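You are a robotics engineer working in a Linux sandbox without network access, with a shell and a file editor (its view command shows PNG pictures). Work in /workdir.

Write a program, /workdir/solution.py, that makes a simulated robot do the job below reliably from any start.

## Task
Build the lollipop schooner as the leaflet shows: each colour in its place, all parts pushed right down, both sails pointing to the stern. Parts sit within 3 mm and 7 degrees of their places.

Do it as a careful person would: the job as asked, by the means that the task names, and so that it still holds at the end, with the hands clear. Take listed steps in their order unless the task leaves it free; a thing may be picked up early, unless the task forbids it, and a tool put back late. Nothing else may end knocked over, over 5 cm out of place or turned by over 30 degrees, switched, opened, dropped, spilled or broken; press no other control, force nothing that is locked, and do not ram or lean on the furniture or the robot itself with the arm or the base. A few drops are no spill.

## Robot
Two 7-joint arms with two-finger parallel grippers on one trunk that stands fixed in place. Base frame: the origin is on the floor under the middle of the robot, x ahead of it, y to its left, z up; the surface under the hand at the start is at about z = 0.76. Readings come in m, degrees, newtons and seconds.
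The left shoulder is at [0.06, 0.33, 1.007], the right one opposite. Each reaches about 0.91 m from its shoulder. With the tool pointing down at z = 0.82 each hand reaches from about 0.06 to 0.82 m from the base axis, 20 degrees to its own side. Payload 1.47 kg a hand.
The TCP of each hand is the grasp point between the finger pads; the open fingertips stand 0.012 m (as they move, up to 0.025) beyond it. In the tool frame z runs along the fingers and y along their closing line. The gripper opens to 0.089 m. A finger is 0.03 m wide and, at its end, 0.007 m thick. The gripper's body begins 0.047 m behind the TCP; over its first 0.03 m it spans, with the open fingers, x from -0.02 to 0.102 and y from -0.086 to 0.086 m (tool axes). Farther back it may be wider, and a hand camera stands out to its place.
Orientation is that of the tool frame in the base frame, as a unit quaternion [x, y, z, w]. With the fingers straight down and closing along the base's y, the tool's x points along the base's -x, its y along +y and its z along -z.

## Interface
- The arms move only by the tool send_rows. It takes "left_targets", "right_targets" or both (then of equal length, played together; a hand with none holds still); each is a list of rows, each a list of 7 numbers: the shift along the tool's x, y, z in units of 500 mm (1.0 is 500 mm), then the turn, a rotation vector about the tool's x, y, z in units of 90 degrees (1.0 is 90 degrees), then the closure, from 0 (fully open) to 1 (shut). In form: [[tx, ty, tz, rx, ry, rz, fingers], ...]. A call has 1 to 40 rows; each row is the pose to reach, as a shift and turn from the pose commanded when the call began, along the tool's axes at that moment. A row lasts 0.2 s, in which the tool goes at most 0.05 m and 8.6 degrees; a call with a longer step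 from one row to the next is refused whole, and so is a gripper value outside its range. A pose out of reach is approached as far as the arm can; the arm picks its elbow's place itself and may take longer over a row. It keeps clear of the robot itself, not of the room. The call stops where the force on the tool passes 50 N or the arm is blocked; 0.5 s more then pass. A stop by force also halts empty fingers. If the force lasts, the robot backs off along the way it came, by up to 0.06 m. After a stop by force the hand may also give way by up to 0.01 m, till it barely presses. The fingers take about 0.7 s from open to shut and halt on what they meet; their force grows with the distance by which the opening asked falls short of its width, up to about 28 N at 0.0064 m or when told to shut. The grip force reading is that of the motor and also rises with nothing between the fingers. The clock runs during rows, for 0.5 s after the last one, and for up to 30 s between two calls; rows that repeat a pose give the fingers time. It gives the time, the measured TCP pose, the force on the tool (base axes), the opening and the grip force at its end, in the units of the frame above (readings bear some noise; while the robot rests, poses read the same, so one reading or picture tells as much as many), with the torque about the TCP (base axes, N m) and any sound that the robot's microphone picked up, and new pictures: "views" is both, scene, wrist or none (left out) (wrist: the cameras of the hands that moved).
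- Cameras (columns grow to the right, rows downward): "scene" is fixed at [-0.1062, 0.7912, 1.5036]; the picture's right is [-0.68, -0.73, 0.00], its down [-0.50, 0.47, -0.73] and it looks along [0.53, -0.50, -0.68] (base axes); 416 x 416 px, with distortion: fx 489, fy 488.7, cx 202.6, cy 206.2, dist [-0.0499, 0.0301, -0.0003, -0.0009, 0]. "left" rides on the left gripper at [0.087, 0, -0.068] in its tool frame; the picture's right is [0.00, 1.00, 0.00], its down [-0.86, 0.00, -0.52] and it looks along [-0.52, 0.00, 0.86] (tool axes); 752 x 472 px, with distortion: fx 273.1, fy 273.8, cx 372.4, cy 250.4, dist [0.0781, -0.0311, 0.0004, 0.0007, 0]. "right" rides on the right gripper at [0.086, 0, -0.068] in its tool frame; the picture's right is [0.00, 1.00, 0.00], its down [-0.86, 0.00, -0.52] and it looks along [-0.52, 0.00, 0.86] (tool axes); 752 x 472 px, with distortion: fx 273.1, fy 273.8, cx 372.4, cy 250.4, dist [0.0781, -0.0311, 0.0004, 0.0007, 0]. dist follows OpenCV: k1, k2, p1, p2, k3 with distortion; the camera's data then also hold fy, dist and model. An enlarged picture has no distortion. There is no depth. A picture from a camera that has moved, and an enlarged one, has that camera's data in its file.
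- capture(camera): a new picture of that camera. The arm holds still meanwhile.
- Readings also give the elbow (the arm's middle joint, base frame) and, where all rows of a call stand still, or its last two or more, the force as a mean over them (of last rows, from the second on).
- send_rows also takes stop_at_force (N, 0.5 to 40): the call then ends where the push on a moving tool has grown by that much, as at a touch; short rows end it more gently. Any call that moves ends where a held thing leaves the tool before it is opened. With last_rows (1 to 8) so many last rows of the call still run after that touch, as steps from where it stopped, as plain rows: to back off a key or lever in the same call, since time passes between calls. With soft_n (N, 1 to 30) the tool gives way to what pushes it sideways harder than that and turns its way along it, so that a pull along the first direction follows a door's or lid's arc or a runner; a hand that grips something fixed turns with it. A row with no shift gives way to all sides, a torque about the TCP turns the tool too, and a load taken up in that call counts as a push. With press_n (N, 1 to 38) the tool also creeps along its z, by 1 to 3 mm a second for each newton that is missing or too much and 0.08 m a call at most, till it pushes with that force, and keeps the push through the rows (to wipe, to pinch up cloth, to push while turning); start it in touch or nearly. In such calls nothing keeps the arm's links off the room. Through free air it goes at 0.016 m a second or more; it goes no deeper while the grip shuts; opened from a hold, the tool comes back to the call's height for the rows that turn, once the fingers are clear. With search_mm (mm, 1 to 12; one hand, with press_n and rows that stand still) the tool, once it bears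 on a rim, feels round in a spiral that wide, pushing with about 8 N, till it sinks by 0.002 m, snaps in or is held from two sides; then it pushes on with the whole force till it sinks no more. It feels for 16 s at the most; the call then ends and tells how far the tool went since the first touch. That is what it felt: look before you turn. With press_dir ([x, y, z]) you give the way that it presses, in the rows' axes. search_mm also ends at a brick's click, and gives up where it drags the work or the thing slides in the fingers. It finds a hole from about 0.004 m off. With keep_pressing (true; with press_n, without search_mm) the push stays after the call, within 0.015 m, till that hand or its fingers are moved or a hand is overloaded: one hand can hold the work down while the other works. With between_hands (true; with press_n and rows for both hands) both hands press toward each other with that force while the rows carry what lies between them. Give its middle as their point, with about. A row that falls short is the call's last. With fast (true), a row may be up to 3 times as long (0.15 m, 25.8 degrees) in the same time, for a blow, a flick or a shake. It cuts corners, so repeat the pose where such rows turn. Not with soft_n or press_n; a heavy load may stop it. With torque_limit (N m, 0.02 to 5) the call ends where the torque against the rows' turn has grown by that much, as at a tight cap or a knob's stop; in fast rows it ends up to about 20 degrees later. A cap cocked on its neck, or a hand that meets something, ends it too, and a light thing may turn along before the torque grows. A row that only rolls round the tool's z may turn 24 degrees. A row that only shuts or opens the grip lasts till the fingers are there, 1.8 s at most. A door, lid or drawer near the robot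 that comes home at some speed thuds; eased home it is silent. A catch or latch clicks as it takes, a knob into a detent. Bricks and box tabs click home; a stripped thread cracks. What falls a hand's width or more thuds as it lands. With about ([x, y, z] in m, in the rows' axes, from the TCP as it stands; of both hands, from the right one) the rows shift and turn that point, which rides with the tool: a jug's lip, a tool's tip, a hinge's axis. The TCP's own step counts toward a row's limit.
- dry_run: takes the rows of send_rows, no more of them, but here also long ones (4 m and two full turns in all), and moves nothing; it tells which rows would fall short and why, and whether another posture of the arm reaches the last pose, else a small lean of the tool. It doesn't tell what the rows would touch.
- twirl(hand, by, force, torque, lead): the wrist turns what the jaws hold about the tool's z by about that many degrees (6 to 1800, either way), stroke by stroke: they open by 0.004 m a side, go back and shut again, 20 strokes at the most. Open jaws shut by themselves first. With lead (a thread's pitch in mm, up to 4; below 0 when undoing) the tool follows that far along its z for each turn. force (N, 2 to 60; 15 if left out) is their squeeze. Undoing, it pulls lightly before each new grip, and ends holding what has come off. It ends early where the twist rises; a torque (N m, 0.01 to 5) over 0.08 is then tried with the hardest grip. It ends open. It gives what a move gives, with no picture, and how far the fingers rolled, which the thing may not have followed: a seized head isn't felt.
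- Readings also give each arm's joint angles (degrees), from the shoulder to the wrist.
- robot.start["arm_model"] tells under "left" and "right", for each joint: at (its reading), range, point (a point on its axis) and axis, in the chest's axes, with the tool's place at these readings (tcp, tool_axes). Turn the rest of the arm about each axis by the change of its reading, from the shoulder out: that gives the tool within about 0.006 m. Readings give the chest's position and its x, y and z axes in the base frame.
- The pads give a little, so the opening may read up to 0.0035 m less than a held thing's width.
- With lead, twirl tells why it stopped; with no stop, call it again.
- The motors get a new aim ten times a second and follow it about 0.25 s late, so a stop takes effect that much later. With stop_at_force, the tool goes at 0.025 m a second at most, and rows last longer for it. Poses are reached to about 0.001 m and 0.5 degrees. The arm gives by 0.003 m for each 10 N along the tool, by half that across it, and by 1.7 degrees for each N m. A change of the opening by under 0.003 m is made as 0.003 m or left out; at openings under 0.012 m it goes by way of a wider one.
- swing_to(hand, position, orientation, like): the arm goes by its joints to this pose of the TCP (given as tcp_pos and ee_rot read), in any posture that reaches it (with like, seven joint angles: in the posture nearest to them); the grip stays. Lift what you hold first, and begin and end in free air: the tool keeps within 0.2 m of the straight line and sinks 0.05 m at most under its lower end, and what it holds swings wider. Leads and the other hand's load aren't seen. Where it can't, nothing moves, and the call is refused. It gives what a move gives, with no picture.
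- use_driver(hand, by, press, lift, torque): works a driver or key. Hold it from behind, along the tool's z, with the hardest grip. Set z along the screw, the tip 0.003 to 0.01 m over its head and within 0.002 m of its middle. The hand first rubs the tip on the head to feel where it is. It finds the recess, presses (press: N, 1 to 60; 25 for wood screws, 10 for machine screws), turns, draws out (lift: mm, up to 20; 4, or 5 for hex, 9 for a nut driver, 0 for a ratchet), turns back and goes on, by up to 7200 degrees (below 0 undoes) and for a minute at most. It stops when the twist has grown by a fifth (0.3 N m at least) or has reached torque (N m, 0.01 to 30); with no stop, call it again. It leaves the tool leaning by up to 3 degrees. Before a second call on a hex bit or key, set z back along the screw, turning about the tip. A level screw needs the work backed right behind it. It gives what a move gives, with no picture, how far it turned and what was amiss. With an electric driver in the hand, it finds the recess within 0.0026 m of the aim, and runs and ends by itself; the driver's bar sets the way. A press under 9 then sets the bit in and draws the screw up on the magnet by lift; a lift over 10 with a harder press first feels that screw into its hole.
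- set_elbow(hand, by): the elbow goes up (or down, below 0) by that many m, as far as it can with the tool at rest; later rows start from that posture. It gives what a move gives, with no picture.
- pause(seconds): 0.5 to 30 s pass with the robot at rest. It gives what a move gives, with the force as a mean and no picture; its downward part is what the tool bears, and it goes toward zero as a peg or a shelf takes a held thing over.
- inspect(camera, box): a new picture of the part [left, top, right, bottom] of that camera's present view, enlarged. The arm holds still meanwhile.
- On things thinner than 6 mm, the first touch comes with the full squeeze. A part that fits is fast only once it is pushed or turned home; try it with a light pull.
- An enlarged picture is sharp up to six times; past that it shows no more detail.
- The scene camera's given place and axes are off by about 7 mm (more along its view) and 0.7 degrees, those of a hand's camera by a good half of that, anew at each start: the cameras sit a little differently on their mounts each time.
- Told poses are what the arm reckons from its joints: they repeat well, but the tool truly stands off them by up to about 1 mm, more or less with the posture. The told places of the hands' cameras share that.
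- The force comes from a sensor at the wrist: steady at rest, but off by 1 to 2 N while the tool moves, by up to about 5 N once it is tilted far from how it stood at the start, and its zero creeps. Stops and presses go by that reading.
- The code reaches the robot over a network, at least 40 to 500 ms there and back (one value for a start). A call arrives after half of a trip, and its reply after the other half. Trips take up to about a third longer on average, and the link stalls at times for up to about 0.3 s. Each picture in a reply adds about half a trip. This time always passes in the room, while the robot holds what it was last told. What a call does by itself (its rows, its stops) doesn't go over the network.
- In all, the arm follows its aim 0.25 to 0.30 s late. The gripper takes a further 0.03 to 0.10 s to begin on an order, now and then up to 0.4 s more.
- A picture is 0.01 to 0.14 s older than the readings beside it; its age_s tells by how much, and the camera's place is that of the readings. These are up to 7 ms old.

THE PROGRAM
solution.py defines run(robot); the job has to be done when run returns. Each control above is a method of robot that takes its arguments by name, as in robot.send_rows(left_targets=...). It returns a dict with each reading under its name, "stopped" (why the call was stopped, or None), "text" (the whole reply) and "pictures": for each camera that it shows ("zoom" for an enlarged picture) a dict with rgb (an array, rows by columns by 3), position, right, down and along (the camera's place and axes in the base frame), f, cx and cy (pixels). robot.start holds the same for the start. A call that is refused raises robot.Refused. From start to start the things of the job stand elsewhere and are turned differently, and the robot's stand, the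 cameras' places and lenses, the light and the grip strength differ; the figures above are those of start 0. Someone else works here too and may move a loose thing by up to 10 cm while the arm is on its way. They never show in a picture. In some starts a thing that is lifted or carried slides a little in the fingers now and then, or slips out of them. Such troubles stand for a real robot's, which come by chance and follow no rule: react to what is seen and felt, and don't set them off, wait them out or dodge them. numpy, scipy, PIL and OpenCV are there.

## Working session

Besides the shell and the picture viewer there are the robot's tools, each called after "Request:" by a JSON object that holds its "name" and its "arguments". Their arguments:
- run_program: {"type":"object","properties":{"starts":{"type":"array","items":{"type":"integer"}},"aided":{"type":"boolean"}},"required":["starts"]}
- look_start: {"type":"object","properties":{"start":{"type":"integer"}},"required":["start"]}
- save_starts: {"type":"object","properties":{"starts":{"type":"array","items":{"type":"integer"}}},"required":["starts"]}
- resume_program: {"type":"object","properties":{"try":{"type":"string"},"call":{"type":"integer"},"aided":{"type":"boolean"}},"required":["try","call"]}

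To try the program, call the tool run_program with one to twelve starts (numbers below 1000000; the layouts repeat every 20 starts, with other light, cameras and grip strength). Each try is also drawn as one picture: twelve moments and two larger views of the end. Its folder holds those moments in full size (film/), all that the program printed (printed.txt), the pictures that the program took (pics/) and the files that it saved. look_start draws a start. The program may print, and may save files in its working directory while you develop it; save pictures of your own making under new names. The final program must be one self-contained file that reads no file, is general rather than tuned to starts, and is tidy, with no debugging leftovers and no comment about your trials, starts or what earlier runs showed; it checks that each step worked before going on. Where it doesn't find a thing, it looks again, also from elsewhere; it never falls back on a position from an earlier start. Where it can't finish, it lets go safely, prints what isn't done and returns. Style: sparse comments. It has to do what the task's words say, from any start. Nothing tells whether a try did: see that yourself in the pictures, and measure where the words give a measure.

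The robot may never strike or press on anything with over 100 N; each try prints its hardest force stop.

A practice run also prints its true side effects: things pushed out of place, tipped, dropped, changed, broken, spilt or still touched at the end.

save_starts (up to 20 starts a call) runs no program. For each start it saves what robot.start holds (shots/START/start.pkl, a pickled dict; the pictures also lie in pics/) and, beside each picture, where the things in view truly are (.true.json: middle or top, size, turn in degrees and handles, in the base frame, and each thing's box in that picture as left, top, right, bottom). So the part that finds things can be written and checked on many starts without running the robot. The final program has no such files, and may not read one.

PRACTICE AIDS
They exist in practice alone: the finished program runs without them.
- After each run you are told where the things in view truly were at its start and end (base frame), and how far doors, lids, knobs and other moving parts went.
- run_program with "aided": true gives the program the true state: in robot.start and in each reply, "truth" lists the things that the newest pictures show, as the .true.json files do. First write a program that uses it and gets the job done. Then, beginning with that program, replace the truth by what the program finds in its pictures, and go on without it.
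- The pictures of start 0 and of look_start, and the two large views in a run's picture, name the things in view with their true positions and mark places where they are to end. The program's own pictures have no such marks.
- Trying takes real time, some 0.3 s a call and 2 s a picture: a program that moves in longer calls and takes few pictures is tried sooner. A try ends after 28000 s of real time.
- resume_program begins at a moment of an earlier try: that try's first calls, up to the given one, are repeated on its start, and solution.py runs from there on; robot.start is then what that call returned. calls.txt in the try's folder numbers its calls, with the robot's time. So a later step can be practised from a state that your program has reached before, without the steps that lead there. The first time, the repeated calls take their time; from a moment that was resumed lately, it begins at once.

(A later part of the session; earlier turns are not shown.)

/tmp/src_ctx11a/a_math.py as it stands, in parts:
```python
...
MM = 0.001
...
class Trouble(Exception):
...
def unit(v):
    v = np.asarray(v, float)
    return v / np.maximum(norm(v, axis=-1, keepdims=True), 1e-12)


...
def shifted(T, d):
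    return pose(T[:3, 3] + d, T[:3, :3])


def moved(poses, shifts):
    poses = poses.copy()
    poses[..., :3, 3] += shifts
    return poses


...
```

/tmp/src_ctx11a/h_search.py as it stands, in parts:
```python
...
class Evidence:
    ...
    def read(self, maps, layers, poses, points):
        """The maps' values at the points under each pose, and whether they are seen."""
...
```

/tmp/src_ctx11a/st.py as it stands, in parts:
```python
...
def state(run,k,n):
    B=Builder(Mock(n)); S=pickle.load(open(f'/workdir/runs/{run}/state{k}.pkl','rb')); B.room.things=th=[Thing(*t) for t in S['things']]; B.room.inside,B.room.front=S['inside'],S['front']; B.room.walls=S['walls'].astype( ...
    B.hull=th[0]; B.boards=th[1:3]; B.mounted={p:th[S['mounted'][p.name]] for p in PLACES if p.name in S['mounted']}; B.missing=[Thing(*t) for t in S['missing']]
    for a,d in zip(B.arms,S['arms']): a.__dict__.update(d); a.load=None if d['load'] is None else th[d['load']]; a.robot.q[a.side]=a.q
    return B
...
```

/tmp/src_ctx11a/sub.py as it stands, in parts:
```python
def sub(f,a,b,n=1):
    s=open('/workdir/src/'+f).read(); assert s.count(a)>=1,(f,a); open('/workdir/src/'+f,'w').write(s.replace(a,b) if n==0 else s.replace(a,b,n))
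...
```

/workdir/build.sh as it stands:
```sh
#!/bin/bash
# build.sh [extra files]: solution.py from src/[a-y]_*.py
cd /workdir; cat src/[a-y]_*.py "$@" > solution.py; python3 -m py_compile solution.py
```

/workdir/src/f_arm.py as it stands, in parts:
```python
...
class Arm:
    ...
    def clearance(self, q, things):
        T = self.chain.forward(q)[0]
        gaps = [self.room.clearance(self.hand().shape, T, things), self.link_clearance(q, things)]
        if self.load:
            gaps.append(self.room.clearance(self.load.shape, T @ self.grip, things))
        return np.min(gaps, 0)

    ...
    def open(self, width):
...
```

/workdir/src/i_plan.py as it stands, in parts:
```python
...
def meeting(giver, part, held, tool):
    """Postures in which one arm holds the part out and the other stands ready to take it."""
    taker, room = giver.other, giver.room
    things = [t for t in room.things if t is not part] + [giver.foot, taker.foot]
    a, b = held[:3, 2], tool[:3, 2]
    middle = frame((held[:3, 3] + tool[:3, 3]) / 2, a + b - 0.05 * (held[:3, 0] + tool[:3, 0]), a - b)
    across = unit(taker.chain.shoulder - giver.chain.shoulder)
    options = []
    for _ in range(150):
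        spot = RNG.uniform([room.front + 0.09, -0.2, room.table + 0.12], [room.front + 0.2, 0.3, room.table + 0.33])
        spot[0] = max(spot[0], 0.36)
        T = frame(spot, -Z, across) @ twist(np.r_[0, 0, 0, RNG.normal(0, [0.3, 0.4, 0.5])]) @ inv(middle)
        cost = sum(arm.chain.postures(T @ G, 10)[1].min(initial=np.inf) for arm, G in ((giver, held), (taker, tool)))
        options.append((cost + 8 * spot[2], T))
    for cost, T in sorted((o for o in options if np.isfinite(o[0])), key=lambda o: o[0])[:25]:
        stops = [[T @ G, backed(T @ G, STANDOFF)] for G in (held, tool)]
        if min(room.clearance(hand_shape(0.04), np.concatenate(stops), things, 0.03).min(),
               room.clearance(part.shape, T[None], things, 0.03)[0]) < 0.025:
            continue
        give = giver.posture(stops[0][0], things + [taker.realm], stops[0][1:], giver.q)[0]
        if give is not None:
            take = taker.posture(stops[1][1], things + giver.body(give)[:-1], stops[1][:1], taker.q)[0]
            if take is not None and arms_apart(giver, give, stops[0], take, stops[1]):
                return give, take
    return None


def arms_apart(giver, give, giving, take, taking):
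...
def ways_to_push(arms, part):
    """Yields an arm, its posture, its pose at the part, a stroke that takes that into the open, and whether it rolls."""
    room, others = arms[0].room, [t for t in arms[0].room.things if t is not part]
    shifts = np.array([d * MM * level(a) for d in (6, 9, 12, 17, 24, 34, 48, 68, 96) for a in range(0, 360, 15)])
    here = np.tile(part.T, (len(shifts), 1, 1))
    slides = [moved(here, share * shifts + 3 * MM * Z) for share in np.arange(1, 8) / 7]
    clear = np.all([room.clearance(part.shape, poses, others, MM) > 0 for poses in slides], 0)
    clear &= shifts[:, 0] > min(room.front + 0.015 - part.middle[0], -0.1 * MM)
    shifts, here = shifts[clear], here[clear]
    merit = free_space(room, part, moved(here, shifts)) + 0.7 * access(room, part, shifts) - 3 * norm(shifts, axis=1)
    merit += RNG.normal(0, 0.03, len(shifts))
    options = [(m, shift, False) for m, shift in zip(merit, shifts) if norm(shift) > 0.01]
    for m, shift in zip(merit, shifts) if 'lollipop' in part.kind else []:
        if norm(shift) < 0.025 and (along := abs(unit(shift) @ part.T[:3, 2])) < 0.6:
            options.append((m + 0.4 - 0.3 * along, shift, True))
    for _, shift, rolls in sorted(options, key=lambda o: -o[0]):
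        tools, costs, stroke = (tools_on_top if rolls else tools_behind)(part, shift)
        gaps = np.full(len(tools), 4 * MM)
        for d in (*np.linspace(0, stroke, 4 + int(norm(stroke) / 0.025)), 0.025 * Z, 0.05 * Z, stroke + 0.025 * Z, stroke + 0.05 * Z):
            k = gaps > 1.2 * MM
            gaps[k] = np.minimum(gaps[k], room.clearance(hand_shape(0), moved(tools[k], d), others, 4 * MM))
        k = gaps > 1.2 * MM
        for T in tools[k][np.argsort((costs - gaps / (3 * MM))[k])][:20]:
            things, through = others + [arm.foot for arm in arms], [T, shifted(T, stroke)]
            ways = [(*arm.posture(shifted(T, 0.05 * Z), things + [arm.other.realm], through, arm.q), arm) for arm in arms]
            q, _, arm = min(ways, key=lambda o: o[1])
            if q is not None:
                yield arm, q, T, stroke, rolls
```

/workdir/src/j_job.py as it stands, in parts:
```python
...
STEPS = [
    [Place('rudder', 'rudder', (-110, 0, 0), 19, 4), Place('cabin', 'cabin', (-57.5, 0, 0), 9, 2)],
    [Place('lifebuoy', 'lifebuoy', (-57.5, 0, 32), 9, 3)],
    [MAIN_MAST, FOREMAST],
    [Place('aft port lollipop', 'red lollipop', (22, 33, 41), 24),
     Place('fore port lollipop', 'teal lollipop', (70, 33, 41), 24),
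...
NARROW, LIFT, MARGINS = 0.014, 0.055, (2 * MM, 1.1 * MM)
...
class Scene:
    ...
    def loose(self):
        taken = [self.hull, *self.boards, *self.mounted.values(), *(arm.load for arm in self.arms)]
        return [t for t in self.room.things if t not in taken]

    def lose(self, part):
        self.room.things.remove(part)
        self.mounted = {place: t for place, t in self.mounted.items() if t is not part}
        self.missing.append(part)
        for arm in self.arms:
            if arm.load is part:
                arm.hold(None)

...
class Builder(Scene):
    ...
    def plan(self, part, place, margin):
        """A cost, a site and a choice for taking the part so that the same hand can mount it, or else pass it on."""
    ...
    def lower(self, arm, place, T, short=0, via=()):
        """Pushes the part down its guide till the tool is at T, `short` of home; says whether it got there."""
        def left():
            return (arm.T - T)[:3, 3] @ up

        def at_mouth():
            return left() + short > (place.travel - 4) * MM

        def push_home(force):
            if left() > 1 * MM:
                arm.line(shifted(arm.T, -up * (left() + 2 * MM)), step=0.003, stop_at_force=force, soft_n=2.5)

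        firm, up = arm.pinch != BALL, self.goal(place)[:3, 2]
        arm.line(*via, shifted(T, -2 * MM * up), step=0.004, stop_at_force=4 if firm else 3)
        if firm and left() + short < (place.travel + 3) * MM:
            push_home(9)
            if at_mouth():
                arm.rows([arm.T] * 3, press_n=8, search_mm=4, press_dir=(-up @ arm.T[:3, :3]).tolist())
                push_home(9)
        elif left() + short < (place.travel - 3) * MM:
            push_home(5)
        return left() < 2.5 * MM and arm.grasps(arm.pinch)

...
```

```bash
cd /workdir; export OMP_NUM_THREADS=1 OPENBLAS_NUM_THREADS=1; cp -r src /tmp/src_ctx12a; python3 - <<'E'
exec(open('/workdir/src/sub.py').read())
sub('j_job.py',"""                return None
        raise Trouble(f'the {part.kind} cannot be taken')""","""                return None
        self.lose(part)
        raise Trouble(f'the {part.kind} cannot be taken')""")
sub('i_plan.py',"""    slides = [moved(here, share * shifts + 3 * MM * Z) for share in np.arange(1, 8) / 7]
""","""    slides = [moved(here, 5 * MM * unit(shifts) * (1 - share) + share * shifts + 3 * MM * Z) for share in np.linspace(0, 1, 7)]
""")
sub('j_job.py',"search_mm=4","search_mm=3")
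E
./build.sh; cat src/st.py; cat lg.sh tr.sh; cat src/h_search.py | head -120
```

```text
exec(open('/workdir/src/plan0.py').read().split("if __name__=='__main__':\n  for n")[0])
def state(run,k,n):
    B=Builder(Mock(n)); S=pickle.load(open(f'/workdir/runs/{run}/state{k}.pkl','rb')); B.room.things=th=[Thing(*t) for t in S['things']]; B.room.inside,B.room.front=S['inside'],S['front']; B.room.walls=S['walls'].astype(float) if 'walls' in S else np.full((*GRID,4),-1.0); B.room.mishaps=S.get('mishaps',[])
    B.hull=th[0]; B.boards=th[1:3]; B.mounted={p:th[S['mounted'][p.name]] for p in PLACES if p.name in S['mounted']}; B.missing=[Thing(*t) for t in S['missing']]
    for a,d in zip(B.arms,S['arms']): a.__dict__.update(d); a.load=None if d['load'] is None else th[d['load']]; a.robot.q[a.side]=a.q
    return B
np.set_printoptions(precision=1,suppress=True,linewidth=200)
from PIL import Image
def views_at(run,B,t0,t1):
    d=f'/workdir/runs/{run}'; ts=[float(l.split()[1]) for l in open(d+'/calls.txt') if 'inspect' in l or 'capture' in l]
    fs=sorted((f for f in glob.glob(d+'/pics/*.png') if '/000_' not in f),key=lambda f:int(f.split('/')[-1].split('_')[0])); out=[]
    for t,f in zip(ts,fs):
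        if t0<=t<=t1:
            p=json.load(open(f[:-3]+'json')); p['rgb']=np.array(Image.open(f).convert('RGB')); out.append((t,f,p))
    return out
def view(B,p,side):
    a=B.arms[side]; T=camera_pose(p)@inv(a.told_mount); return View(p,T@a.mount,[Thing('hand',T,hand_shape(0.014))],a)
# lg.sh RUN [grep -v pattern]: short log
grep -v 'survey\|fit[0-9]* search\|> see_load\|< see_load\|> close_on\|> let_go\|> park\|< pick\|> lower\|> plan' runs/*$1/log.txt | sed 's/stopped in row \([0-9]*\) ([a-z]* hand): the force on the tool changed.*/force row \1/; s/; the commanded pose.*//; s/ cpu [0-9]$//; s/  */ /g' | cut -c1-170
# tr.sh RUN [before] [after]: log round troubles
bash lg.sh $1 | grep -v ' hull sup\|< insert\|> insert\|> verify\|> pick\|< plan\|park True\|fit[0-9]* look_over\|check_all\|< lower True\|< verify' | cut -c1-130 | grep -B${2:-7} -A${3:-2} 'FLIP\|TROUBLE\|CRASH\|SHUT\|BACKOUT\|REFUSED'


# ---------------------------------------------------------------- finding parts

KEY_COLOURS = {'rudder': RED, 'cabin': BROWN, 'lifebuoy': RED, 'mast': BROWN, 'red lollipop': RED, 'teal lollipop': TEAL,
               'white sail': WHITE, 'red sail': RED, 'blue pennant': BLUE, 'yellow pennant': YELLOW}
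MATCH, PENNANT_ENDS = 2.8, ((0, -1), (21, 1))
WAYS = np.array([level(137.5 * k, np.degrees(np.arcsin(k / 75 - 0.993))) for k in range(150)])


class Evidence:
    """What a view says for or against each colour, over and above the things known so far."""

    def __init__(self, view, room, things, corners):
        self.view = view
        uv, depth = view.project(corners)
        low, high = np.clip([uv.min(0), uv.max(0)], [[0, 0], [8, 8]], [view.size - 9, view.size - 1])
        step = max(1.0, 0.5 * MM * view.f[0] / max(depth.mean(), 0.05))
        self.shape = ((high - low)[::-1] / step / 2).astype(int).clip(2) * 2
        self.per_mm = view.f[0] * MM / max(depth.mean(), 0.05) / step
        uv = low + step * np.indices(self.shape)[::-1].transpose(1, 2, 0)
        self.K = np.vstack([np.column_stack([np.diag(view.f), view.centre - low]) / step + 0.5 * np.outer([1, 1], Z), Z])
        rgb = sample(cv2.GaussianBlur(view.rgb, (0, 0), 0.4 * step), uv)
        self.chance, self.glare = COLOURS[view.cells(rgb)], rgb.min(2) > 215
        self.rays = view.rays(uv[::2, ::2] + step / 2)
        self.far = (room.table - view.eye[2]) / np.minimum(self.rays[:, 2], -1e-3)
        spot = view.eye + self.rays * self.far[:, None]
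        self.colour = np.where((room.depth(spot) > -0.004) | (spot[:, 0] < room.front), ANY, CLOTH)
        self.add(list(things) + view.hands)

    def add(self, things):
        def spread_out(values):
            return values.reshape(self.shape // 2).repeat(2, 0).repeat(2, 1)

        for thing in things:
            thing.cast(self.view.eye, self.rays, self.far, self.colour)
        self.depth = spread_out(self.far * (self.rays @ self.view.T[:3, 2])).astype(np.float32)
        colour = spread_out(self.colour)
        self.expected = np.where(colour == ANY, 0.4, np.take_along_axis(self.chance, colour[..., None], 2)[..., 0])

    def maps(self, colours, blur, size):
        """Evidence for each colour; patches wider than `size` don't count."""
        maps, window = [], np.ones((int(size / MM * self.per_mm) | 1,) * 2, np.uint8)
        for colour in colours:
            chance = np.ascontiguousarray(self.chance[..., colour])
            wide = cv2.morphologyEx(cv2.blur(cv2.dilate(chance, None), (5, 5)), cv2.MORPH_OPEN, window)
            ratio = (0.03 + 0.95 * chance) / (0.06 + 0.95 * np.maximum(self.expected, wide))
            maps.append(cv2.GaussianBlur(np.log(np.maximum(ratio, 0.7 * self.glare)), (0, 0), blur * self.per_mm))
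        return np.array(maps, np.float32)

    def read(self, maps, layers, poses, points):
        """The maps' values at the points under each pose, and whether they are seen."""
        M = (self.K @ (inv(self.view.T) @ poses)[:, :3]).astype(np.float32)
        x, y, z = (M[:, :, :3] @ points.T.astype(np.float32) + M[:, :, 3:]).transpose(1, 0, 2)
        z = np.maximum(z, 0.01)
        x, y = x / z, y / z
        seen = (x >= 0) & (y >= 0) & (x < self.shape[1]) & (y < self.shape[0])
        pixel = (y.astype(np.int32) * self.shape[1] + x.astype(np.int32)) * seen
        seen &= z < self.depth.ravel()[pixel] + 2 * MM
        return maps.ravel()[pixel + layers * self.depth.size] * seen, seen


@functools.cache
class Model:
    """What the search needs to know of a kind of part: spots on its surface, and how it tends to lie."""

    def __init__(self, kind):
        self.shape = shape = SHAPES[kind]
        skin = RNG.permutation(shape.skin[shape.skin[:, 6] != ANY])
        self.area, skin = len(skin) * (shape.grain / MM) ** 2, skin[:400]
        gaps, order = np.ones(len(skin)), []
        for _ in skin:
            order.append(gaps.argmax())
            gaps = np.minimum(gaps, norm((skin - skin[order[-1]])[:, :6] * np.repeat([1, 2 * MM], 3), axis=1))
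        self.skin = skin = skin[order]
        self.bare = np.empty((len(WAYS), len(skin)), np.float32)
        for k, way in enumerate(WAYS):
            far = norm(skin[:, :3] - way, axis=1) - 1.5 * MM
            self.bare[k] = ~shape.cast(way, unit(skin[:, :3] - way), far, np.zeros(len(skin), int))
        self.centre = np.average([p.middle for p in shape.pieces], 0, [p.hull.volume for p in shape.pieces])
        planes = ConvexHull(shape.corners - self.centre).equations
        anyhow = Rotation.random(1000, 1)
        downs = anyhow.apply(Z)
        for _ in range(30):
            downs = planes[(downs @ planes[:, :3].T / planes[:, 3]).argmin(1), :3]
        self.rests = downs.copy()
        downs[::3] = -Z
        self.downs = np.unique(downs[:45].round(2), axis=0)
        resting = Rotation.from_matrix([aligning(down, -Z)[:3, :3] for down in downs])
        resting = Rotation.from_rotvec(RNG.uniform(0, 2 * np.pi, (1000, 1)) * Z) * resting
        leaning = Rotation.from_rotvec(RNG.normal(0, 0.25, (1000, 3))) * resting
        self.turns = Rotation.concatenate([resting, resting, leaning, anyhow[:500]]).as_matrix()
        self.rim = shape.corners[np.unique((shape.corners @ WAYS[::2].T).argmax(0))]


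class Search:
    """Looks for parts round a place, by trying poses against the colours in several views."""

    def __init__(self, room, views, centre, radius, known, aloft=False):
        self.room, self.views, self.known, self.rejected = room, views, list(known), []
        self.low = np.r_[centre[:2] - radius, centre[2] - radius if aloft else room.table]
        self.high = np.r_[centre[:2] + radius, centre[2] + radius if aloft else room.table + 0.12]
        corners = np.array(box(*zip(self.low - [0.04, 0.04, 0], self.high + [0.04, 0.04, 0.1])))
        self.evidence = [Evidence(view, room, known, corners) for view in views]
        self.base = None if aloft else Relief(room, known, centre, radius + 0.1)

    def scorer(self, kind, blur, count):
        """A function that gives, for poses, the evidence (summed over square millimetres) and the area seen."""
        model = Model(kind)
        skin = model.skin[:count]
        colours, layers = np.unique(skin[:, 6].astype(int), return_inverse=True)
        maps = [e.maps(colours, blur, 1.3 * model.shape.radius) + 0.3 * blur for e in self.evidence]

        def score(poses):
            total, visible = np.zeros(len(poses)), np.zeros(len(poses))
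            for e, m in zip(self.evidence, maps):
                way = np.einsum('nij,ni->nj', poses[:, :3, :3], unit(e.view.eye - apply(poses, [model.centre])[:, 0]))
                facing = np.maximum(way @ skin[:, 3:6].T, 0).astype(np.float32) * model.bare[(way @ WAYS.T).argmax(1), :count]
                values, seen = e.read(m, layers, poses, skin[:, :3])
                total += (facing * values).sum(1)
```

```bash
cd /workdir; grep -n "TROUBLE\|push\|free\|search_mm\|look_over\|locate" runs/047_start123/log.txt | cut -c1-220 | head -50; ls runs/047_start123 | head -50
```

```text
82:  96   208       STOP send_rows None {'press_n': 8, 'search_mm': 4, 'press_dir': [-0.0036996832522693916, 0.007265074670565626, 0.9999667649646481]}
118: 122   250 > locate  mast
119: 122   250   > look_over  [454.7 510.7 785. ] 0.125 0
120: 133   270     fit19 look_over rigging board sup 0.77/1040 moved[ 0.6  0.2 -1.6] 0.1deg err[ 1.3 -0.2 -1.1] tilt 0/0
121: 133   270     fit20 look_over white sail sup 0.65/891 moved[ 0.6  0.4 -1.2] 0.4deg err[ 1.3  0.1 -0.7] tilt 1/1
122: 133   270     fit21 look_over red sail sup 0.55/574 moved[ 0.7  0.2 -1.3] 1.0deg err[ 0.6 -0.8 -0.3] tilt 2/1
123: 133   270     fit22 look_over yellow pennant sup 0.78/243 moved[ 1.   1.6 -1.6] 3.5deg err[ 1.   0.1 -1.7] tilt 90/90
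124: 133   270     fit23 look_over blue pennant sup 0.68/213 moved[-0.1  1.3 -1.6] 2.0deg err[ 0.9 -0.3 -1.3] tilt 2/0
127: 133   270 > locate  mast
275: 270   530 > free  red lollipop
276: 270   530   > push  red lollipop
277: 270   530   < push False  cpu 3
278: 270   530   TROUBLE the red lollipop cannot be taken
281: 270   530 > free  red lollipop
282: 270   530   > push  red lollipop
283: 270   530   < push False  cpu 3
284: 270   530   TROUBLE the red lollipop cannot be taken
287: 270   530 > free  red lollipop
288: 270   530   > push  red lollipop
289: 270   530   < push False  cpu 3
290: 270   530   TROUBLE the red lollipop cannot be taken
293: 270   530 > free  red lollipop
294: 270   530   > push  red lollipop
295: 270   530   < push False  cpu 3
296: 270   530   TROUBLE the red lollipop cannot be taken
299: 270   530 > free  red lollipop
300: 270   530   > push  red lollipop
301: 270   530   < push False  cpu 3
302: 270   530   TROUBLE the red lollipop cannot be taken
calls.txt
film
film.png
log.txt
ov
pics
printed.txt
solution.py
state100.pkl
state122.pkl
state159.pkl
state186.pkl
state215.pkl
state242.pkl
state270.pkl
state76.pkl
```

```bash
cd /workdir; export OMP_NUM_THREADS=1 OPENBLAS_NUM_THREADS=1; cat > /tmp/t1.py <<'E'
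exec(open('/workdir/src/st.py').read())
import time
B=state('047_start123',270,3)
L=[t for t in B.loose() if 'lollipop' in t.kind]
for t in L: print(t.kind,t.middle*1e3, clearance(t.shape,t.T[None],[B.hull],0.03)*1e3)
part=[t for t in L if t.kind=='red lollipop'][0]
for name,d in (('stale',np.zeros(3)),('true',np.array([-5,-3,0])*MM)):
    T0=part.T; part.T=shifted(T0,d)
    print(name,clearance(part.shape,part.T[None],[B.hull],0.03)*1e3)
    t=time.time()
    for k,(arm,q,T,stroke,rolls) in zip(range(3),ways_to_push(B.arms,part)):
        print(arm.side,T[:3,3]*1e3,stroke*1e3,rolls)
    print(time.time()-t)
    for place in STEPS[3]:
        if place.kind==part.kind and place not in B.mounted:
            print(place.name,[B.plan(part,place,m) is not None for m in MARGINS])
    part.T=T0
E
python3 /tmp/t1.py
```

```text
red lollipop [492.4  61.8 772.6] [0.]
stale [0.]
0.9457950592041016
fore starboard lollipop [False, False]
true [1.]
left [452.8  71.3 805.1] [-17. -17.   0.] True
left [454.3  67.7 805.1] [-12.  -20.8   0. ] True
left [454.3  67.7 805.1] [-12.  -20.8   0. ] True
10.062092781066895
fore starboard lollipop [False, False]
```

View /workdir/runs/047_start123/film.png

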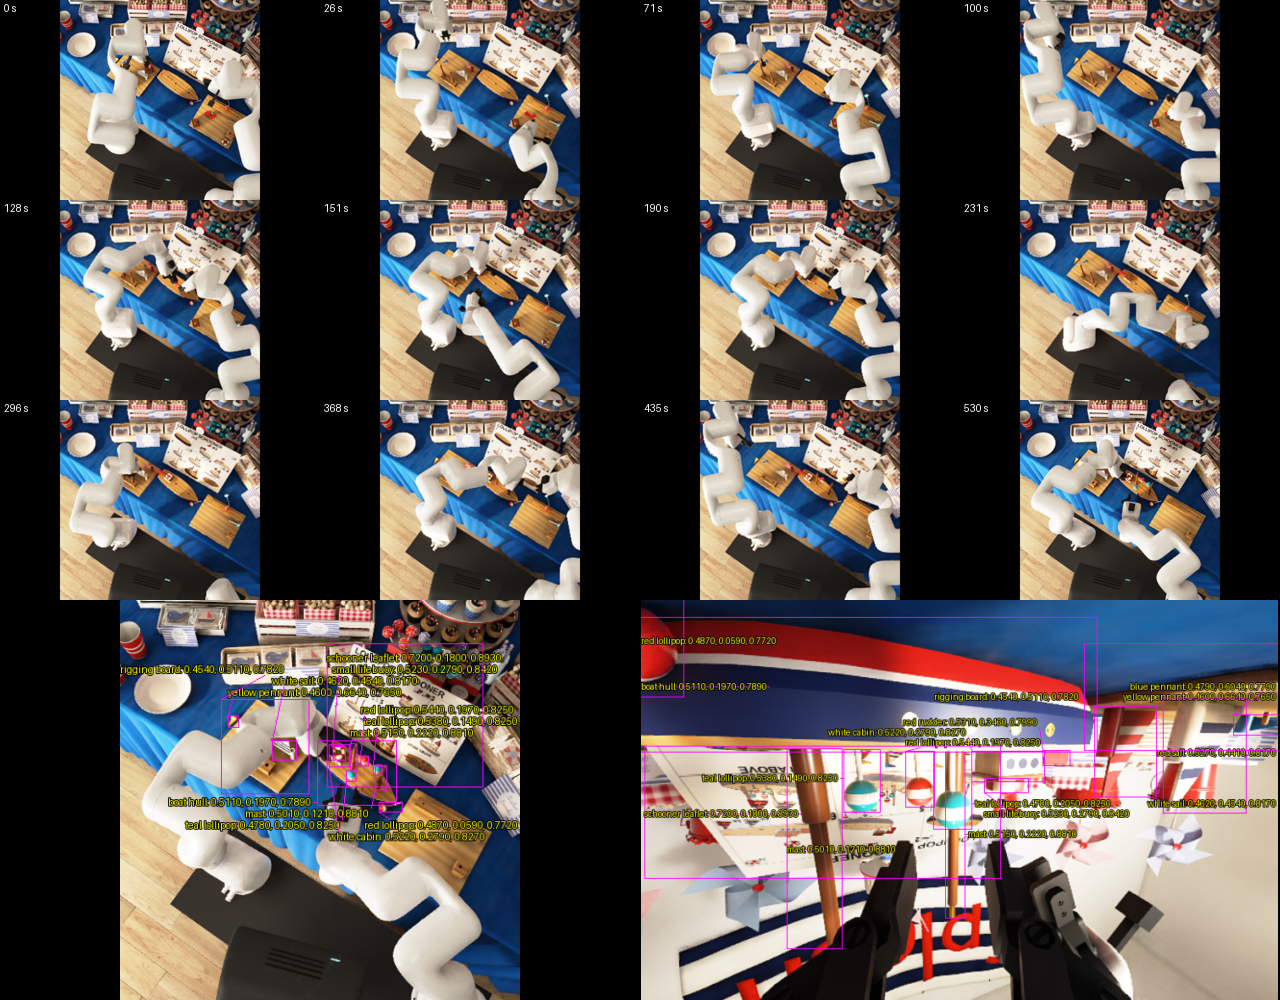

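```bash
cd /workdir; ls hook.py 2>/dev/null; ./build.sh src/zdev.py; awk 'length>130' src/[a-y]_*.py | cut -c1-100
```

```text
        for d in (*np.linspace(0, stroke, 4 + int(norm(stroke) / 0.025)), 0.025 * Z, 0.05 * Z, strok
```

Request:
{"name": "run_program", "arguments": {"starts": [143,140,141,146,148,158], "aided": true}}

```text
start 143: the program ran to its end; ended at 994 s after 570 calls; force stops 0; side effects: none; picture: runs/048_start143/film.png
truly, at the start (base frame, m): boat hull middle [0.514, 0.2, 0.789], turned -95.0 degrees; mast middle [0.385, 0.534, 0.867], turned -92.0 degrees; red sail middle [0.527, 0.441, 0.817], turned -92.0 degrees; yellow pennant middle [0.46, 0.664, 0.765], turned 0.0 degrees; mast middle [0.382, 0.459, 0.867], turned -92.0 degrees; white sail middle [0.462, 0.453, 0.817], turned -92.0 degrees; blue pennant middle [0.479, 0.604, 0.779], turned -24.0 degrees; red lollipop middle [0.492, 0.062, 0.773], turned 51.0 degrees; teal lollipop middle [0.617, -0.105, 0.769], turned -38.0 degrees; teal lollipop middle [0.497, -0.209, 0.782], turned 4.0 degrees; red lollipop middle [0.562, -0.125, 0.791], turned 85.0 degrees; white cabin middle [0.366, -0.007, 0.786], turned -136.0 degrees; small lifebuoy middle [0.367, -0.214, 0.775], turned 69.0 degrees; red rudder middle [0.468, -0.057, 0.775], turned -32.0 degrees; rigging board middle [0.454, 0.511, 0.782], turned -92.0 degrees; lollipop board middle [0.462, -0.115, 0.785], turned -90.0 degrees
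truly, at the end (base frame, m): boat hull middle [0.514, 0.2, 0.789], turned -95.0 degrees; mast middle [0.507, 0.125, 0.881], turned -170.0 degrees; red sail middle [0.51, 0.157, 0.904], turned -95.0 degrees; yellow pennant middle [0.509, 0.143, 0.97], turned -96.0 degrees; mast middle [0.516, 0.226, 0.881], turned -118.0 degrees; white sail middle [0.52, 0.269, 0.904], turned -96.0 degrees; blue pennant middle [0.518, 0.245, 0.97], turned -95.0 degrees; red lollipop middle [0.478, 0.159, 0.825], turned 149.0 degrees; teal lollipop middle [0.48, 0.206, 0.825], turned -46.0 degrees; teal lollipop middle [0.543, 0.153, 0.825], turned -165.0 degrees; red lollipop middle [0.548, 0.201, 0.825], turned 120.0 degrees; white cabin middle [0.521, 0.283, 0.827], turned -95.0 degrees; small lifebuoy middle [0.521, 0.283, 0.842], turned 175.0 degrees; red rudder middle [0.526, 0.349, 0.799], turned -94.0 degrees; side plate middle [0.43, -0.54, 0.77], turned -90.0 degrees; rigging board middle [0.454, 0.511, 0.782], turned -92.0 degrees
Trouble: the lifebuoy did not come along.
Trouble: the blue pennant did not come along.
Trouble: the yellow pennant is the other way up.
Trouble: the left arm was stopped on its way.
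The schooner is built.
calls 570 time 994 real 1349 cpu 160

start 140: the program ran to its end; ended at 1016 s after 608 calls; force stops 0; side effects: none; picture: runs/048_start140/film.png
truly, at the start (base frame, m): boat hull middle [0.454, 0.245, 0.789], turned 10.0 degrees; mast middle [0.381, 0.524, 0.867], turned -88.0 degrees; red sail middle [0.529, 0.442, 0.817], turned -88.0 degrees; yellow pennant middle [0.411, 0.579, 0.779], turned -171.0 degrees; mast middle [0.383, 0.449, 0.867], turned -88.0 degrees; white sail middle [0.463, 0.449, 0.817], turned -88.0 degrees; blue pennant middle [0.332, 0.611, 0.779], turned -73.0 degrees; red lollipop middle [0.502, 0.009, 0.782], turned -16.0 degrees; teal lollipop middle [0.484, -0.072, 0.778], turned -14.0 degrees; teal lollipop middle [0.494, -0.095, 0.778], turned 170.0 degrees; red lollipop middle [0.528, -0.125, 0.811], turned -89.0 degrees; white cabin middle [0.425, 0.023, 0.786], turned 24.0 degrees; small lifebuoy middle [0.456, -0.139, 0.775], turned 69.0 degrees; red rudder middle [0.401, -0.076, 0.775], turned -105.0 degrees; rigging board middle [0.452, 0.507, 0.782], turned -88.0 degrees; lollipop board middle [0.453, -0.096, 0.785], turned -89.0 degrees
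truly, at the end (base frame, m): boat hull middle [0.454, 0.245, 0.789], turned 10.0 degrees; mast middle [0.529, 0.258, 0.881], turned -121.0 degrees; red sail middle [0.497, 0.252, 0.904], turned 11.0 degrees; yellow pennant middle [0.512, 0.255, 0.97], turned 10.0 degrees; mast middle [0.427, 0.24, 0.881], turned -114.0 degrees; white sail middle [0.385, 0.232, 0.903], turned 11.0 degrees; blue pennant middle [0.409, 0.236, 0.97], turned 10.0 degrees; red lollipop middle [0.504, 0.22, 0.825], turned -20.0 degrees; teal lollipop middle [0.493, 0.285, 0.825], turned -54.0 degrees; teal lollipop middle [0.458, 0.212, 0.825], turned -78.0 degrees; red lollipop middle [0.446, 0.276, 0.825], turned -105.0 degrees; white cabin middle [0.372, 0.231, 0.827], turned 10.0 degrees; small lifebuoy middle [0.372, 0.231, 0.842], turned -170.0 degrees; red rudder middle [0.307, 0.219, 0.799], turned 9.0 degrees; rigging board middle [0.452, 0.507, 0.782], turned -88.0 degrees; side plate middle [0.43, -0.54, 0.77], turned -90.0 degrees
Trouble: the fore starboard lollipop does not go on.
Trouble: the fore starboard lollipop does not go on.
The schooner is built.
calls 608 time 1016 real 1457 cpu 166

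start 141: the program ran to its end; ended at 749 s after 442 calls; force stops 0; side effects: none; picture: runs/048_start141/film.png
truly, at the start (base frame, m): boat hull middle [0.417, 0.192, 0.789], turned 62.0 degrees; mast middle [0.38, 0.527, 0.867], turned -93.0 degrees; red sail middle [0.519, 0.432, 0.817], turned -93.0 degrees; yellow pennant middle [0.417, 0.597, 0.779], turned -124.0 degrees; mast middle [0.375, 0.452, 0.867], turned -93.0 degrees; white sail middle [0.455, 0.445, 0.817], turned -93.0 degrees; blue pennant middle [0.418, 0.656, 0.77], turned -2.0 degrees; red lollipop middle [0.576, -0.015, 0.782], turned 177.0 degrees; teal lollipop middle [0.507, -0.091, 0.782], turned -170.0 degrees; teal lollipop middle [0.57, -0.219, 0.778], turned 15.0 degrees; red lollipop middle [0.498, -0.137, 0.778], turned -9.0 degrees; white cabin middle [0.365, -0.151, 0.786], turned -90.0 degrees; small lifebuoy middle [0.463, -0.244, 0.775], turned -144.0 degrees; red rudder middle [0.468, -0.015, 0.775], turned 53.0 degrees; lollipop board middle [0.462, -0.115, 0.785], turned -90.0 degrees; schooner leaflet middle [0.72, 0.18, 0.893], turned -90.0 degrees
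truly, at the end (base frame, m): boat hull middle [0.417, 0.189, 0.789], turned 61.0 degrees; mast middle [0.404, 0.165, 0.881], turned -152.0 degrees; red sail middle [0.439, 0.228, 0.904], turned 62.0 degrees; yellow pennant middle [0.446, 0.241, 0.97], turned 61.0 degrees; mast middle [0.454, 0.256, 0.881], turned -121.0 degrees; white sail middle [0.383, 0.128, 0.903], turned 61.0 degrees; blue pennant middle [0.395, 0.148, 0.969], turned 61.0 degrees; red lollipop middle [0.387, 0.201, 0.825], turned 124.0 degrees; teal lollipop middle [0.445, 0.169, 0.825], turned 113.0 degrees; teal lollipop middle [0.41, 0.243, 0.825], turned 105.0 degrees; red lollipop middle [0.467, 0.212, 0.825], turned 170.0 degrees; white cabin middle [0.377, 0.117, 0.827], turned -119.0 degrees; small lifebuoy middle [0.377, 0.117, 0.842], turned -29.0 degrees; red rudder middle [0.345, 0.058, 0.799], turned 61.0 degrees; rigging board middle [0.448, 0.501, 0.782], turned -93.0 degrees; side plate middle [0.43, -0.54, 0.77], turned -90.0 degrees
The schooner is built.
calls 442 time 749 real 1144 cpu 127

start 146: the program ran to its end; ended at 896 s after 410 calls; force stops 0; side effects: none; picture: runs/048_start146/film.png
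truly, at the start (base frame, m): boat hull middle [0.454, 0.104, 0.789], turned -173.0 degrees; mast middle [0.38, 0.364, 0.867], turned -86.0 degrees; red sail middle [0.531, 0.287, 0.817], turned -86.0 degrees; yellow pennant middle [0.423, 0.371, 0.779], turned 81.0 degrees; mast middle [0.385, 0.29, 0.867], turned -86.0 degrees; white sail middle [0.465, 0.292, 0.817], turned -86.0 degrees; blue pennant middle [0.407, 0.468, 0.779], turned 76.0 degrees; red lollipop middle [0.493, -0.161, 0.782], turned 178.0 degrees; teal lollipop middle [0.496, -0.244, 0.782], turned -164.0 degrees; teal lollipop middle [0.574, -0.356, 0.782], turned 161.0 degrees; red lollipop middle [0.536, -0.294, 0.811], turned -90.0 degrees; white cabin middle [0.346, -0.367, 0.786], turned -22.0 degrees; small lifebuoy middle [0.37, -0.169, 0.775], turned 61.0 degrees; red rudder middle [0.575, -0.264, 0.775], turned 138.0 degrees; side plate middle [0.43, 0.79, 0.77], turned -90.0 degrees; lollipop board middle [0.462, -0.265, 0.785], turned -90.0 degrees
truly, at the end (base frame, m): boat hull middle [0.454, 0.104, 0.789], turned -173.0 degrees; mast middle [0.379, 0.094, 0.881], turned -125.0 degrees; red sail middle [0.411, 0.098, 0.904], turned -173.0 degrees; yellow pennant middle [0.397, 0.096, 0.97], turned -172.0 degrees; mast middle [0.481, 0.107, 0.881], turned -93.0 degrees; white sail middle [0.523, 0.113, 0.903], turned -173.0 degrees; blue pennant middle [0.5, 0.11, 0.969], turned -172.0 degrees; red lollipop middle [0.404, 0.131, 0.825], turned 25.0 degrees; teal lollipop middle [0.413, 0.064, 0.825], turned 177.0 degrees; teal lollipop middle [0.452, 0.137, 0.825], turned 70.0 degrees; red lollipop middle [0.46, 0.071, 0.825], turned -130.0 degrees; white cabin middle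 [0.536, 0.114, 0.827], turned -173.0 degrees; small lifebuoy middle [0.537, 0.114, 0.842], turned 97.0 degrees; red rudder middle [0.602, 0.123, 0.801], turned -172.0 degrees; side plate middle [0.43, -0.69, 0.77], turned -90.0 degrees; rigging board middle [0.451, 0.349, 0.782], turned -86.0 degrees
The schooner is built.
calls 410 time 896 real 1288 cpu 158

start 148: the program ran to its end; ended at 874 s after 460 calls; force stops 0; side effects: none; picture: runs/048_start148/film.png
truly, at the start (base frame, m): boat hull middle [0.64, 0.055, 0.789], turned 97.0 degrees; mast middle [0.592, 0.385, 0.867], turned -90.0 degrees; red sail middle [0.737, 0.297, 0.817], turned -90.0 degrees; yellow pennant middle [0.674, 0.51, 0.77], turned -3.0 degrees; mast middle [0.592, 0.31, 0.867], turned -90.0 degrees; white sail middle [0.672, 0.307, 0.817], turned -90.0 degrees; blue pennant middle [0.557, 0.433, 0.779], turned -153.0 degrees; red lollipop middle [0.79, -0.123, 0.769], turned 21.0 degrees; teal lollipop middle [0.781, -0.238, 0.782], turned -3.0 degrees; teal lollipop middle [0.751, -0.432, 0.769], turned 116.0 degrees; red lollipop middle [0.763, -0.347, 0.792], turned 97.0 degrees; white cabin middle [0.648, -0.303, 0.786], turned 150.0 degrees; small lifebuoy middle [0.569, -0.314, 0.775], turned -31.0 degrees; red rudder middle [0.551, -0.379, 0.789], turned 97.0 degrees; rigging board middle [0.662, 0.365, 0.782], turned -90.0 degrees
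truly, at the end (base frame, m): boat hull middle [0.64, 0.055, 0.789], turned 97.0 degrees; mast middle [0.643, 0.029, 0.881], turned -123.0 degrees; red sail middle [0.635, 0.098, 0.904], turned 98.0 degrees; yellow pennant middle [0.633, 0.112, 0.97], turned 97.0 degrees; mast middle [0.631, 0.13, 0.881], turned -103.0 degrees; white sail middle [0.648, -0.013, 0.904], turned 96.0 degrees; blue pennant middle [0.645, 0.011, 0.97], turned 97.0 degrees; red lollipop middle [0.667, 0.103, 0.825], turned 158.0 degrees; teal lollipop middle [0.673, 0.056, 0.825], turned -145.0 degrees; teal lollipop middle [0.603, 0.095, 0.825], turned -156.0 degrees; red lollipop middle [0.608, 0.048, 0.825], turned -158.0 degrees; white cabin middle [0.65, -0.027, 0.827], turned 97.0 degrees; small lifebuoy middle [0.65, -0.027, 0.842], turned -83.0 degrees; red rudder middle [0.658, -0.094, 0.799], turned 97.0 degrees
The schooner is built.
calls 460 time 874 real 1271 cpu 114

start 158: the program ran to its end; ended at 780 s after 383 calls; force stops 0; side effects: none; picture: runs/048_start158/film.png
truly, at the start (base frame, m): boat hull middle [0.438, 0.108, 0.789], turned -91.0 degrees; mast middle [0.342, 0.435, 0.867], turned -90.0 degrees; red sail middle [0.487, 0.347, 0.817], turned -90.0 degrees; yellow pennant middle [0.288, 0.328, 0.779], turned -46.0 degrees; mast middle [0.342, 0.36, 0.867], turned -90.0 degrees; white sail middle [0.422, 0.357, 0.817], turned -90.0 degrees; blue pennant middle [0.366, 0.524, 0.779], turned 27.0 degrees; red lollipop middle [0.447, -0.106, 0.778], turned 179.0 degrees; teal lollipop middle [0.533, -0.171, 0.774], turned -5.0 degrees; teal lollipop middle [0.497, -0.342, 0.79], turned 104.0 degrees; red lollipop middle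 [0.517, -0.254, 0.792], turned 76.0 degrees; white cabin middle [0.281, -0.07, 0.783], turned 73.0 degrees; small lifebuoy middle [0.439, -0.26, 0.775], turned 82.0 degrees; red rudder middle [0.275, -0.22, 0.77], turned -165.0 degrees; lollipop board middle [0.412, -0.215, 0.785], turned -90.0 degrees; rigging board middle [0.412, 0.415, 0.782], turned -90.0 degrees
truly, at the end (base frame, m): boat hull middle [0.438, 0.108, 0.789], turned -91.0 degrees; mast middle [0.439, 0.135, 0.881], turned -144.0 degrees; red sail middle [0.436, 0.065, 0.904], turned -88.0 degrees; yellow pennant middle [0.437, 0.052, 0.969], turned -90.0 degrees; mast middle [0.437, 0.033, 0.881], turned -146.0 degrees; white sail middle [0.439, 0.177, 0.903], turned -90.0 degrees; blue pennant middle [0.439, 0.153, 0.97], turned -90.0 degrees; red lollipop middle [0.405, 0.064, 0.825], turned 136.0 degrees; teal lollipop middle [0.405, 0.111, 0.825], turned 85.0 degrees; red lollipop middle [0.471, 0.111, 0.825], turned 140.0 degrees; white cabin middle [0.44, 0.191, 0.827], turned 89.0 degrees; small lifebuoy middle [0.44, 0.19, 0.842], turned 179.0 degrees; red rudder middle [0.44, 0.258, 0.799], turned -90.0 degrees; rigging board middle [0.412, 0.415, 0.782], turned -90.0 degrees; side plate middle [0.38, -0.64, 0.77], turned -90.0 degrees; wrapped lifebuoy biscuit middle [0.644, -0.487, 0.831], turned -119.0 degrees
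The schooner is built.
calls 383 time 780 real 1192 cpu 139
```

```bash
cd /workdir; bash tr.sh 048_start143 10 4
```

```text
 36 74 FLIP yellow pennant
 36 74 > mount rudder rudder right cost 1.3 w38 tilts [7] at[-6. 21.9 16. ]
 41 94 fit7 look_again rudder sup 0.73/228 moved[ 0.4 0.3 -0.3] 2.5deg err[-0.5 0.5 -0.4] tilt 86/84
 43 99 < close_on True width 38.0
 44 102 > pass_on right rudder
--
 89 173 fit13 see_load cabin sup 0.26/320 moved[-2.1 -8.8 2.4] 4.9deg err[-3.3 -8.7 15.2] tilt 4/0
 89 173 fit14 see_load cabin sup 0.64/368 moved[-0.5 1.3 -0.1] 1.0deg err[ 3.4 0.8 -1.7] tilt 0/0
 92 176 fit15 see_load cabin sup 0.80/369 moved[-4.4 -1. 1.7] 0.5deg err[-0.5 -0.9 0.1] tilt 0/0
 95 178 fit16 see_load cabin sup 0.78/392 moved[-0.1 -0.1 0.1] 0.1deg err[-0.3 -1.1 -0.4] tilt 0/1
 96 181 STOP send_rows force row 6
 101 185 fit17 verify cabin sup 0.81/448 moved[0.9 0.3 0.5] 0.7deg err[-0.4 -0.6 0.2] tilt 1/0
 101 185 > mount lifebuoy lifebuoy left cost 3.3 w40 tilts [2, 0] at[ 0. -0. -18.7]
 108 198 fit18 look_again lifebuoy sup 0.77/259 moved[ 0.2 -1.5 -0.5] 1.7deg err[-0.5 -0.9 0.2] tilt 1/0
 110 202 < close_on True width 39.9
 111 204 STOP send_rows stopped in row 9 (left hand): the held thing left the tool
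 113 208 TROUBLE the lifebuoy did not come along
 113 208 > locate lifebuoy
 113 208 > look_over [ 366.9 -214.4 785. ] 0.125 0
 124 226 > mount lifebuoy lifebuoy left cost 3.3 w40 tilts [1, 0] at[ 0. -0. -18.7]
 128 237 fit22 look_again lifebuoy sup 0.84/260 moved[ 0.5 -0.6 0.3] 1.4deg err[-0.6 -0.6 -0.4] tilt 1/0
--
 397 690 fit63 see_load mast sup 0.77/387 moved[ 2. -3. 0.6] 0.4deg err[-0.1 0.2 1.3] tilt 0/0
 400 692 fit64 see_load red sail sup 0.79/318 moved[-0. -0.1 -0.1] 0.2deg err[ 0.5 -0.5 1.1] tilt 0/1
 400 692 fit64 see_load mast sup 0.75/340 moved[-0.1 -0.5 -0.1] 0.4deg err[-0.2 -0.3 1.2] tilt 0/0
 401 700 STOP send_rows force row 34
 407 708 fit65 verify red sail sup 0.80/200 moved[ 0.5 2.3 -0.5] 1.5deg err[-0. -0.6 1. ] tilt 2/2
 407 708 fit65 verify mast sup 0.82/209 moved[ 0.3 2.9 -0.4] 1.8deg err[0.1 0.6 0.8] tilt 2/1
 407 708 > mount blue pennant main pennant left cost 1.1 w14 tilts [0, 1] at[ 0. 0. 29.8]
 414 719 fit66 look_again blue pennant sup 0.75/134 moved[0.4 0.4 0.1] 0.9deg err[-0.3 -0.3 0.2] tilt 0/0
 416 723 < close_on True width 14.1
 417 725 STOP send_rows stopped in row 7 (left hand): the held thing left the tool
 419 728 TROUBLE the blue pennant did not come along
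 419 728 > locate blue pennant
 419 728 > look_over [477.8 604.4 785. ] 0.125 0
 431 746 > mount blue pennant main pennant left cost 1.5 w14 tilts [8, 14] at[ 5.1 -0. 29.1]
 435 755 fit70 look_again blue pennant sup 0.66/169 moved[ 0.1 -0.9 -0. ] 1.2deg err[ 0.2 -1.6 -0.2] tilt 20/19
--
 446 774 fit71 see_load blue pennant sup 0.78/159 moved[ 0.2 -1.6 0.6] 2.0deg err[ 0.1 -1.6 0.5] tilt 1/2
 446 774 fit71 see_load mast sup 0.73/223 moved[-0.3 0.2 -0.7] 0.4deg err[-0.7 -0.5 0.9] tilt 1/1
 449 776 fit72 see_load blue pennant sup 0.78/157 moved[ 0. -0.3 0.3] 0.2deg err[-1.1 -1.7 -0.2] tilt 1/2
 449 776 fit72 see_load mast sup 0.76/207 moved[-0. 0.2 -0.6] 0.2deg err[-0.7 -0.3 0.3] tilt 1/1
 450 780 STOP send_rows force row 8
 454 783 fit73 verify blue pennant sup 0.82/360 moved[ 0.1 -0.1 -1.3] 3.3deg err[-0.9 -0.9 -0.9] tilt 5/4
 454 783 fit73 verify mast sup 0.74/154 moved[0.1 0.1 0. ] 0.1deg err[-0.6 -0.2 0.3] tilt 1/1
 454 783 > free yellow pennant
 454 783 > push yellow pennant
 461 796 fit74 look_again yellow pennant sup 0.73/229 moved[-0.4 -0.1 -0.1] 3.6deg err[-0.7 -0.9 0.1] tilt 91/90
 461 796 FLIP yellow pennant
 461 796 TROUBLE the yellow pennant is the other way up
 461 796 > free yellow pennant
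 461 796 > push yellow pennant
 466 806 fit75 look_again yellow pennant sup 0.78/187 moved[0.3 0.3 0.1] 3.6deg err[-0.4 -0.5 0.2] tilt 88/90
 471 816 < push True 
 471 816 > locate yellow pennant
 471 816 > look_over [459.6 663.5 785. ] 0.125 0
 487 843 > mount yellow pennant fore pennant left cost 2.7 w21 tilts [9] at[ 6. -22.8 10.5]
 490 851 fit78 look_again yellow pennant sup 0.82/127 moved[0.4 0.5 0.3] 3.3deg err[ 0.7 -0.7 -0.1] tilt 88/90
 492 856 < close_on True width 21.3
 493 859 > pass_on left fore pennant
 500 871 STOP swing_to stopped (left hand): the held thing left the tool
 500 871 SOUND heard: thud
 500 871 TROUBLE the left arm was stopped on its way
 500 871 > recover 
 502 876 > locate yellow pennant
 502 876 > look_over [ 443. -111.7 785. ] 0.125 0
 521 908 > mount yellow pennant fore pennant right cost 3.2 w21 tilts [18] at[-11.4 -19.7 10.5]
```

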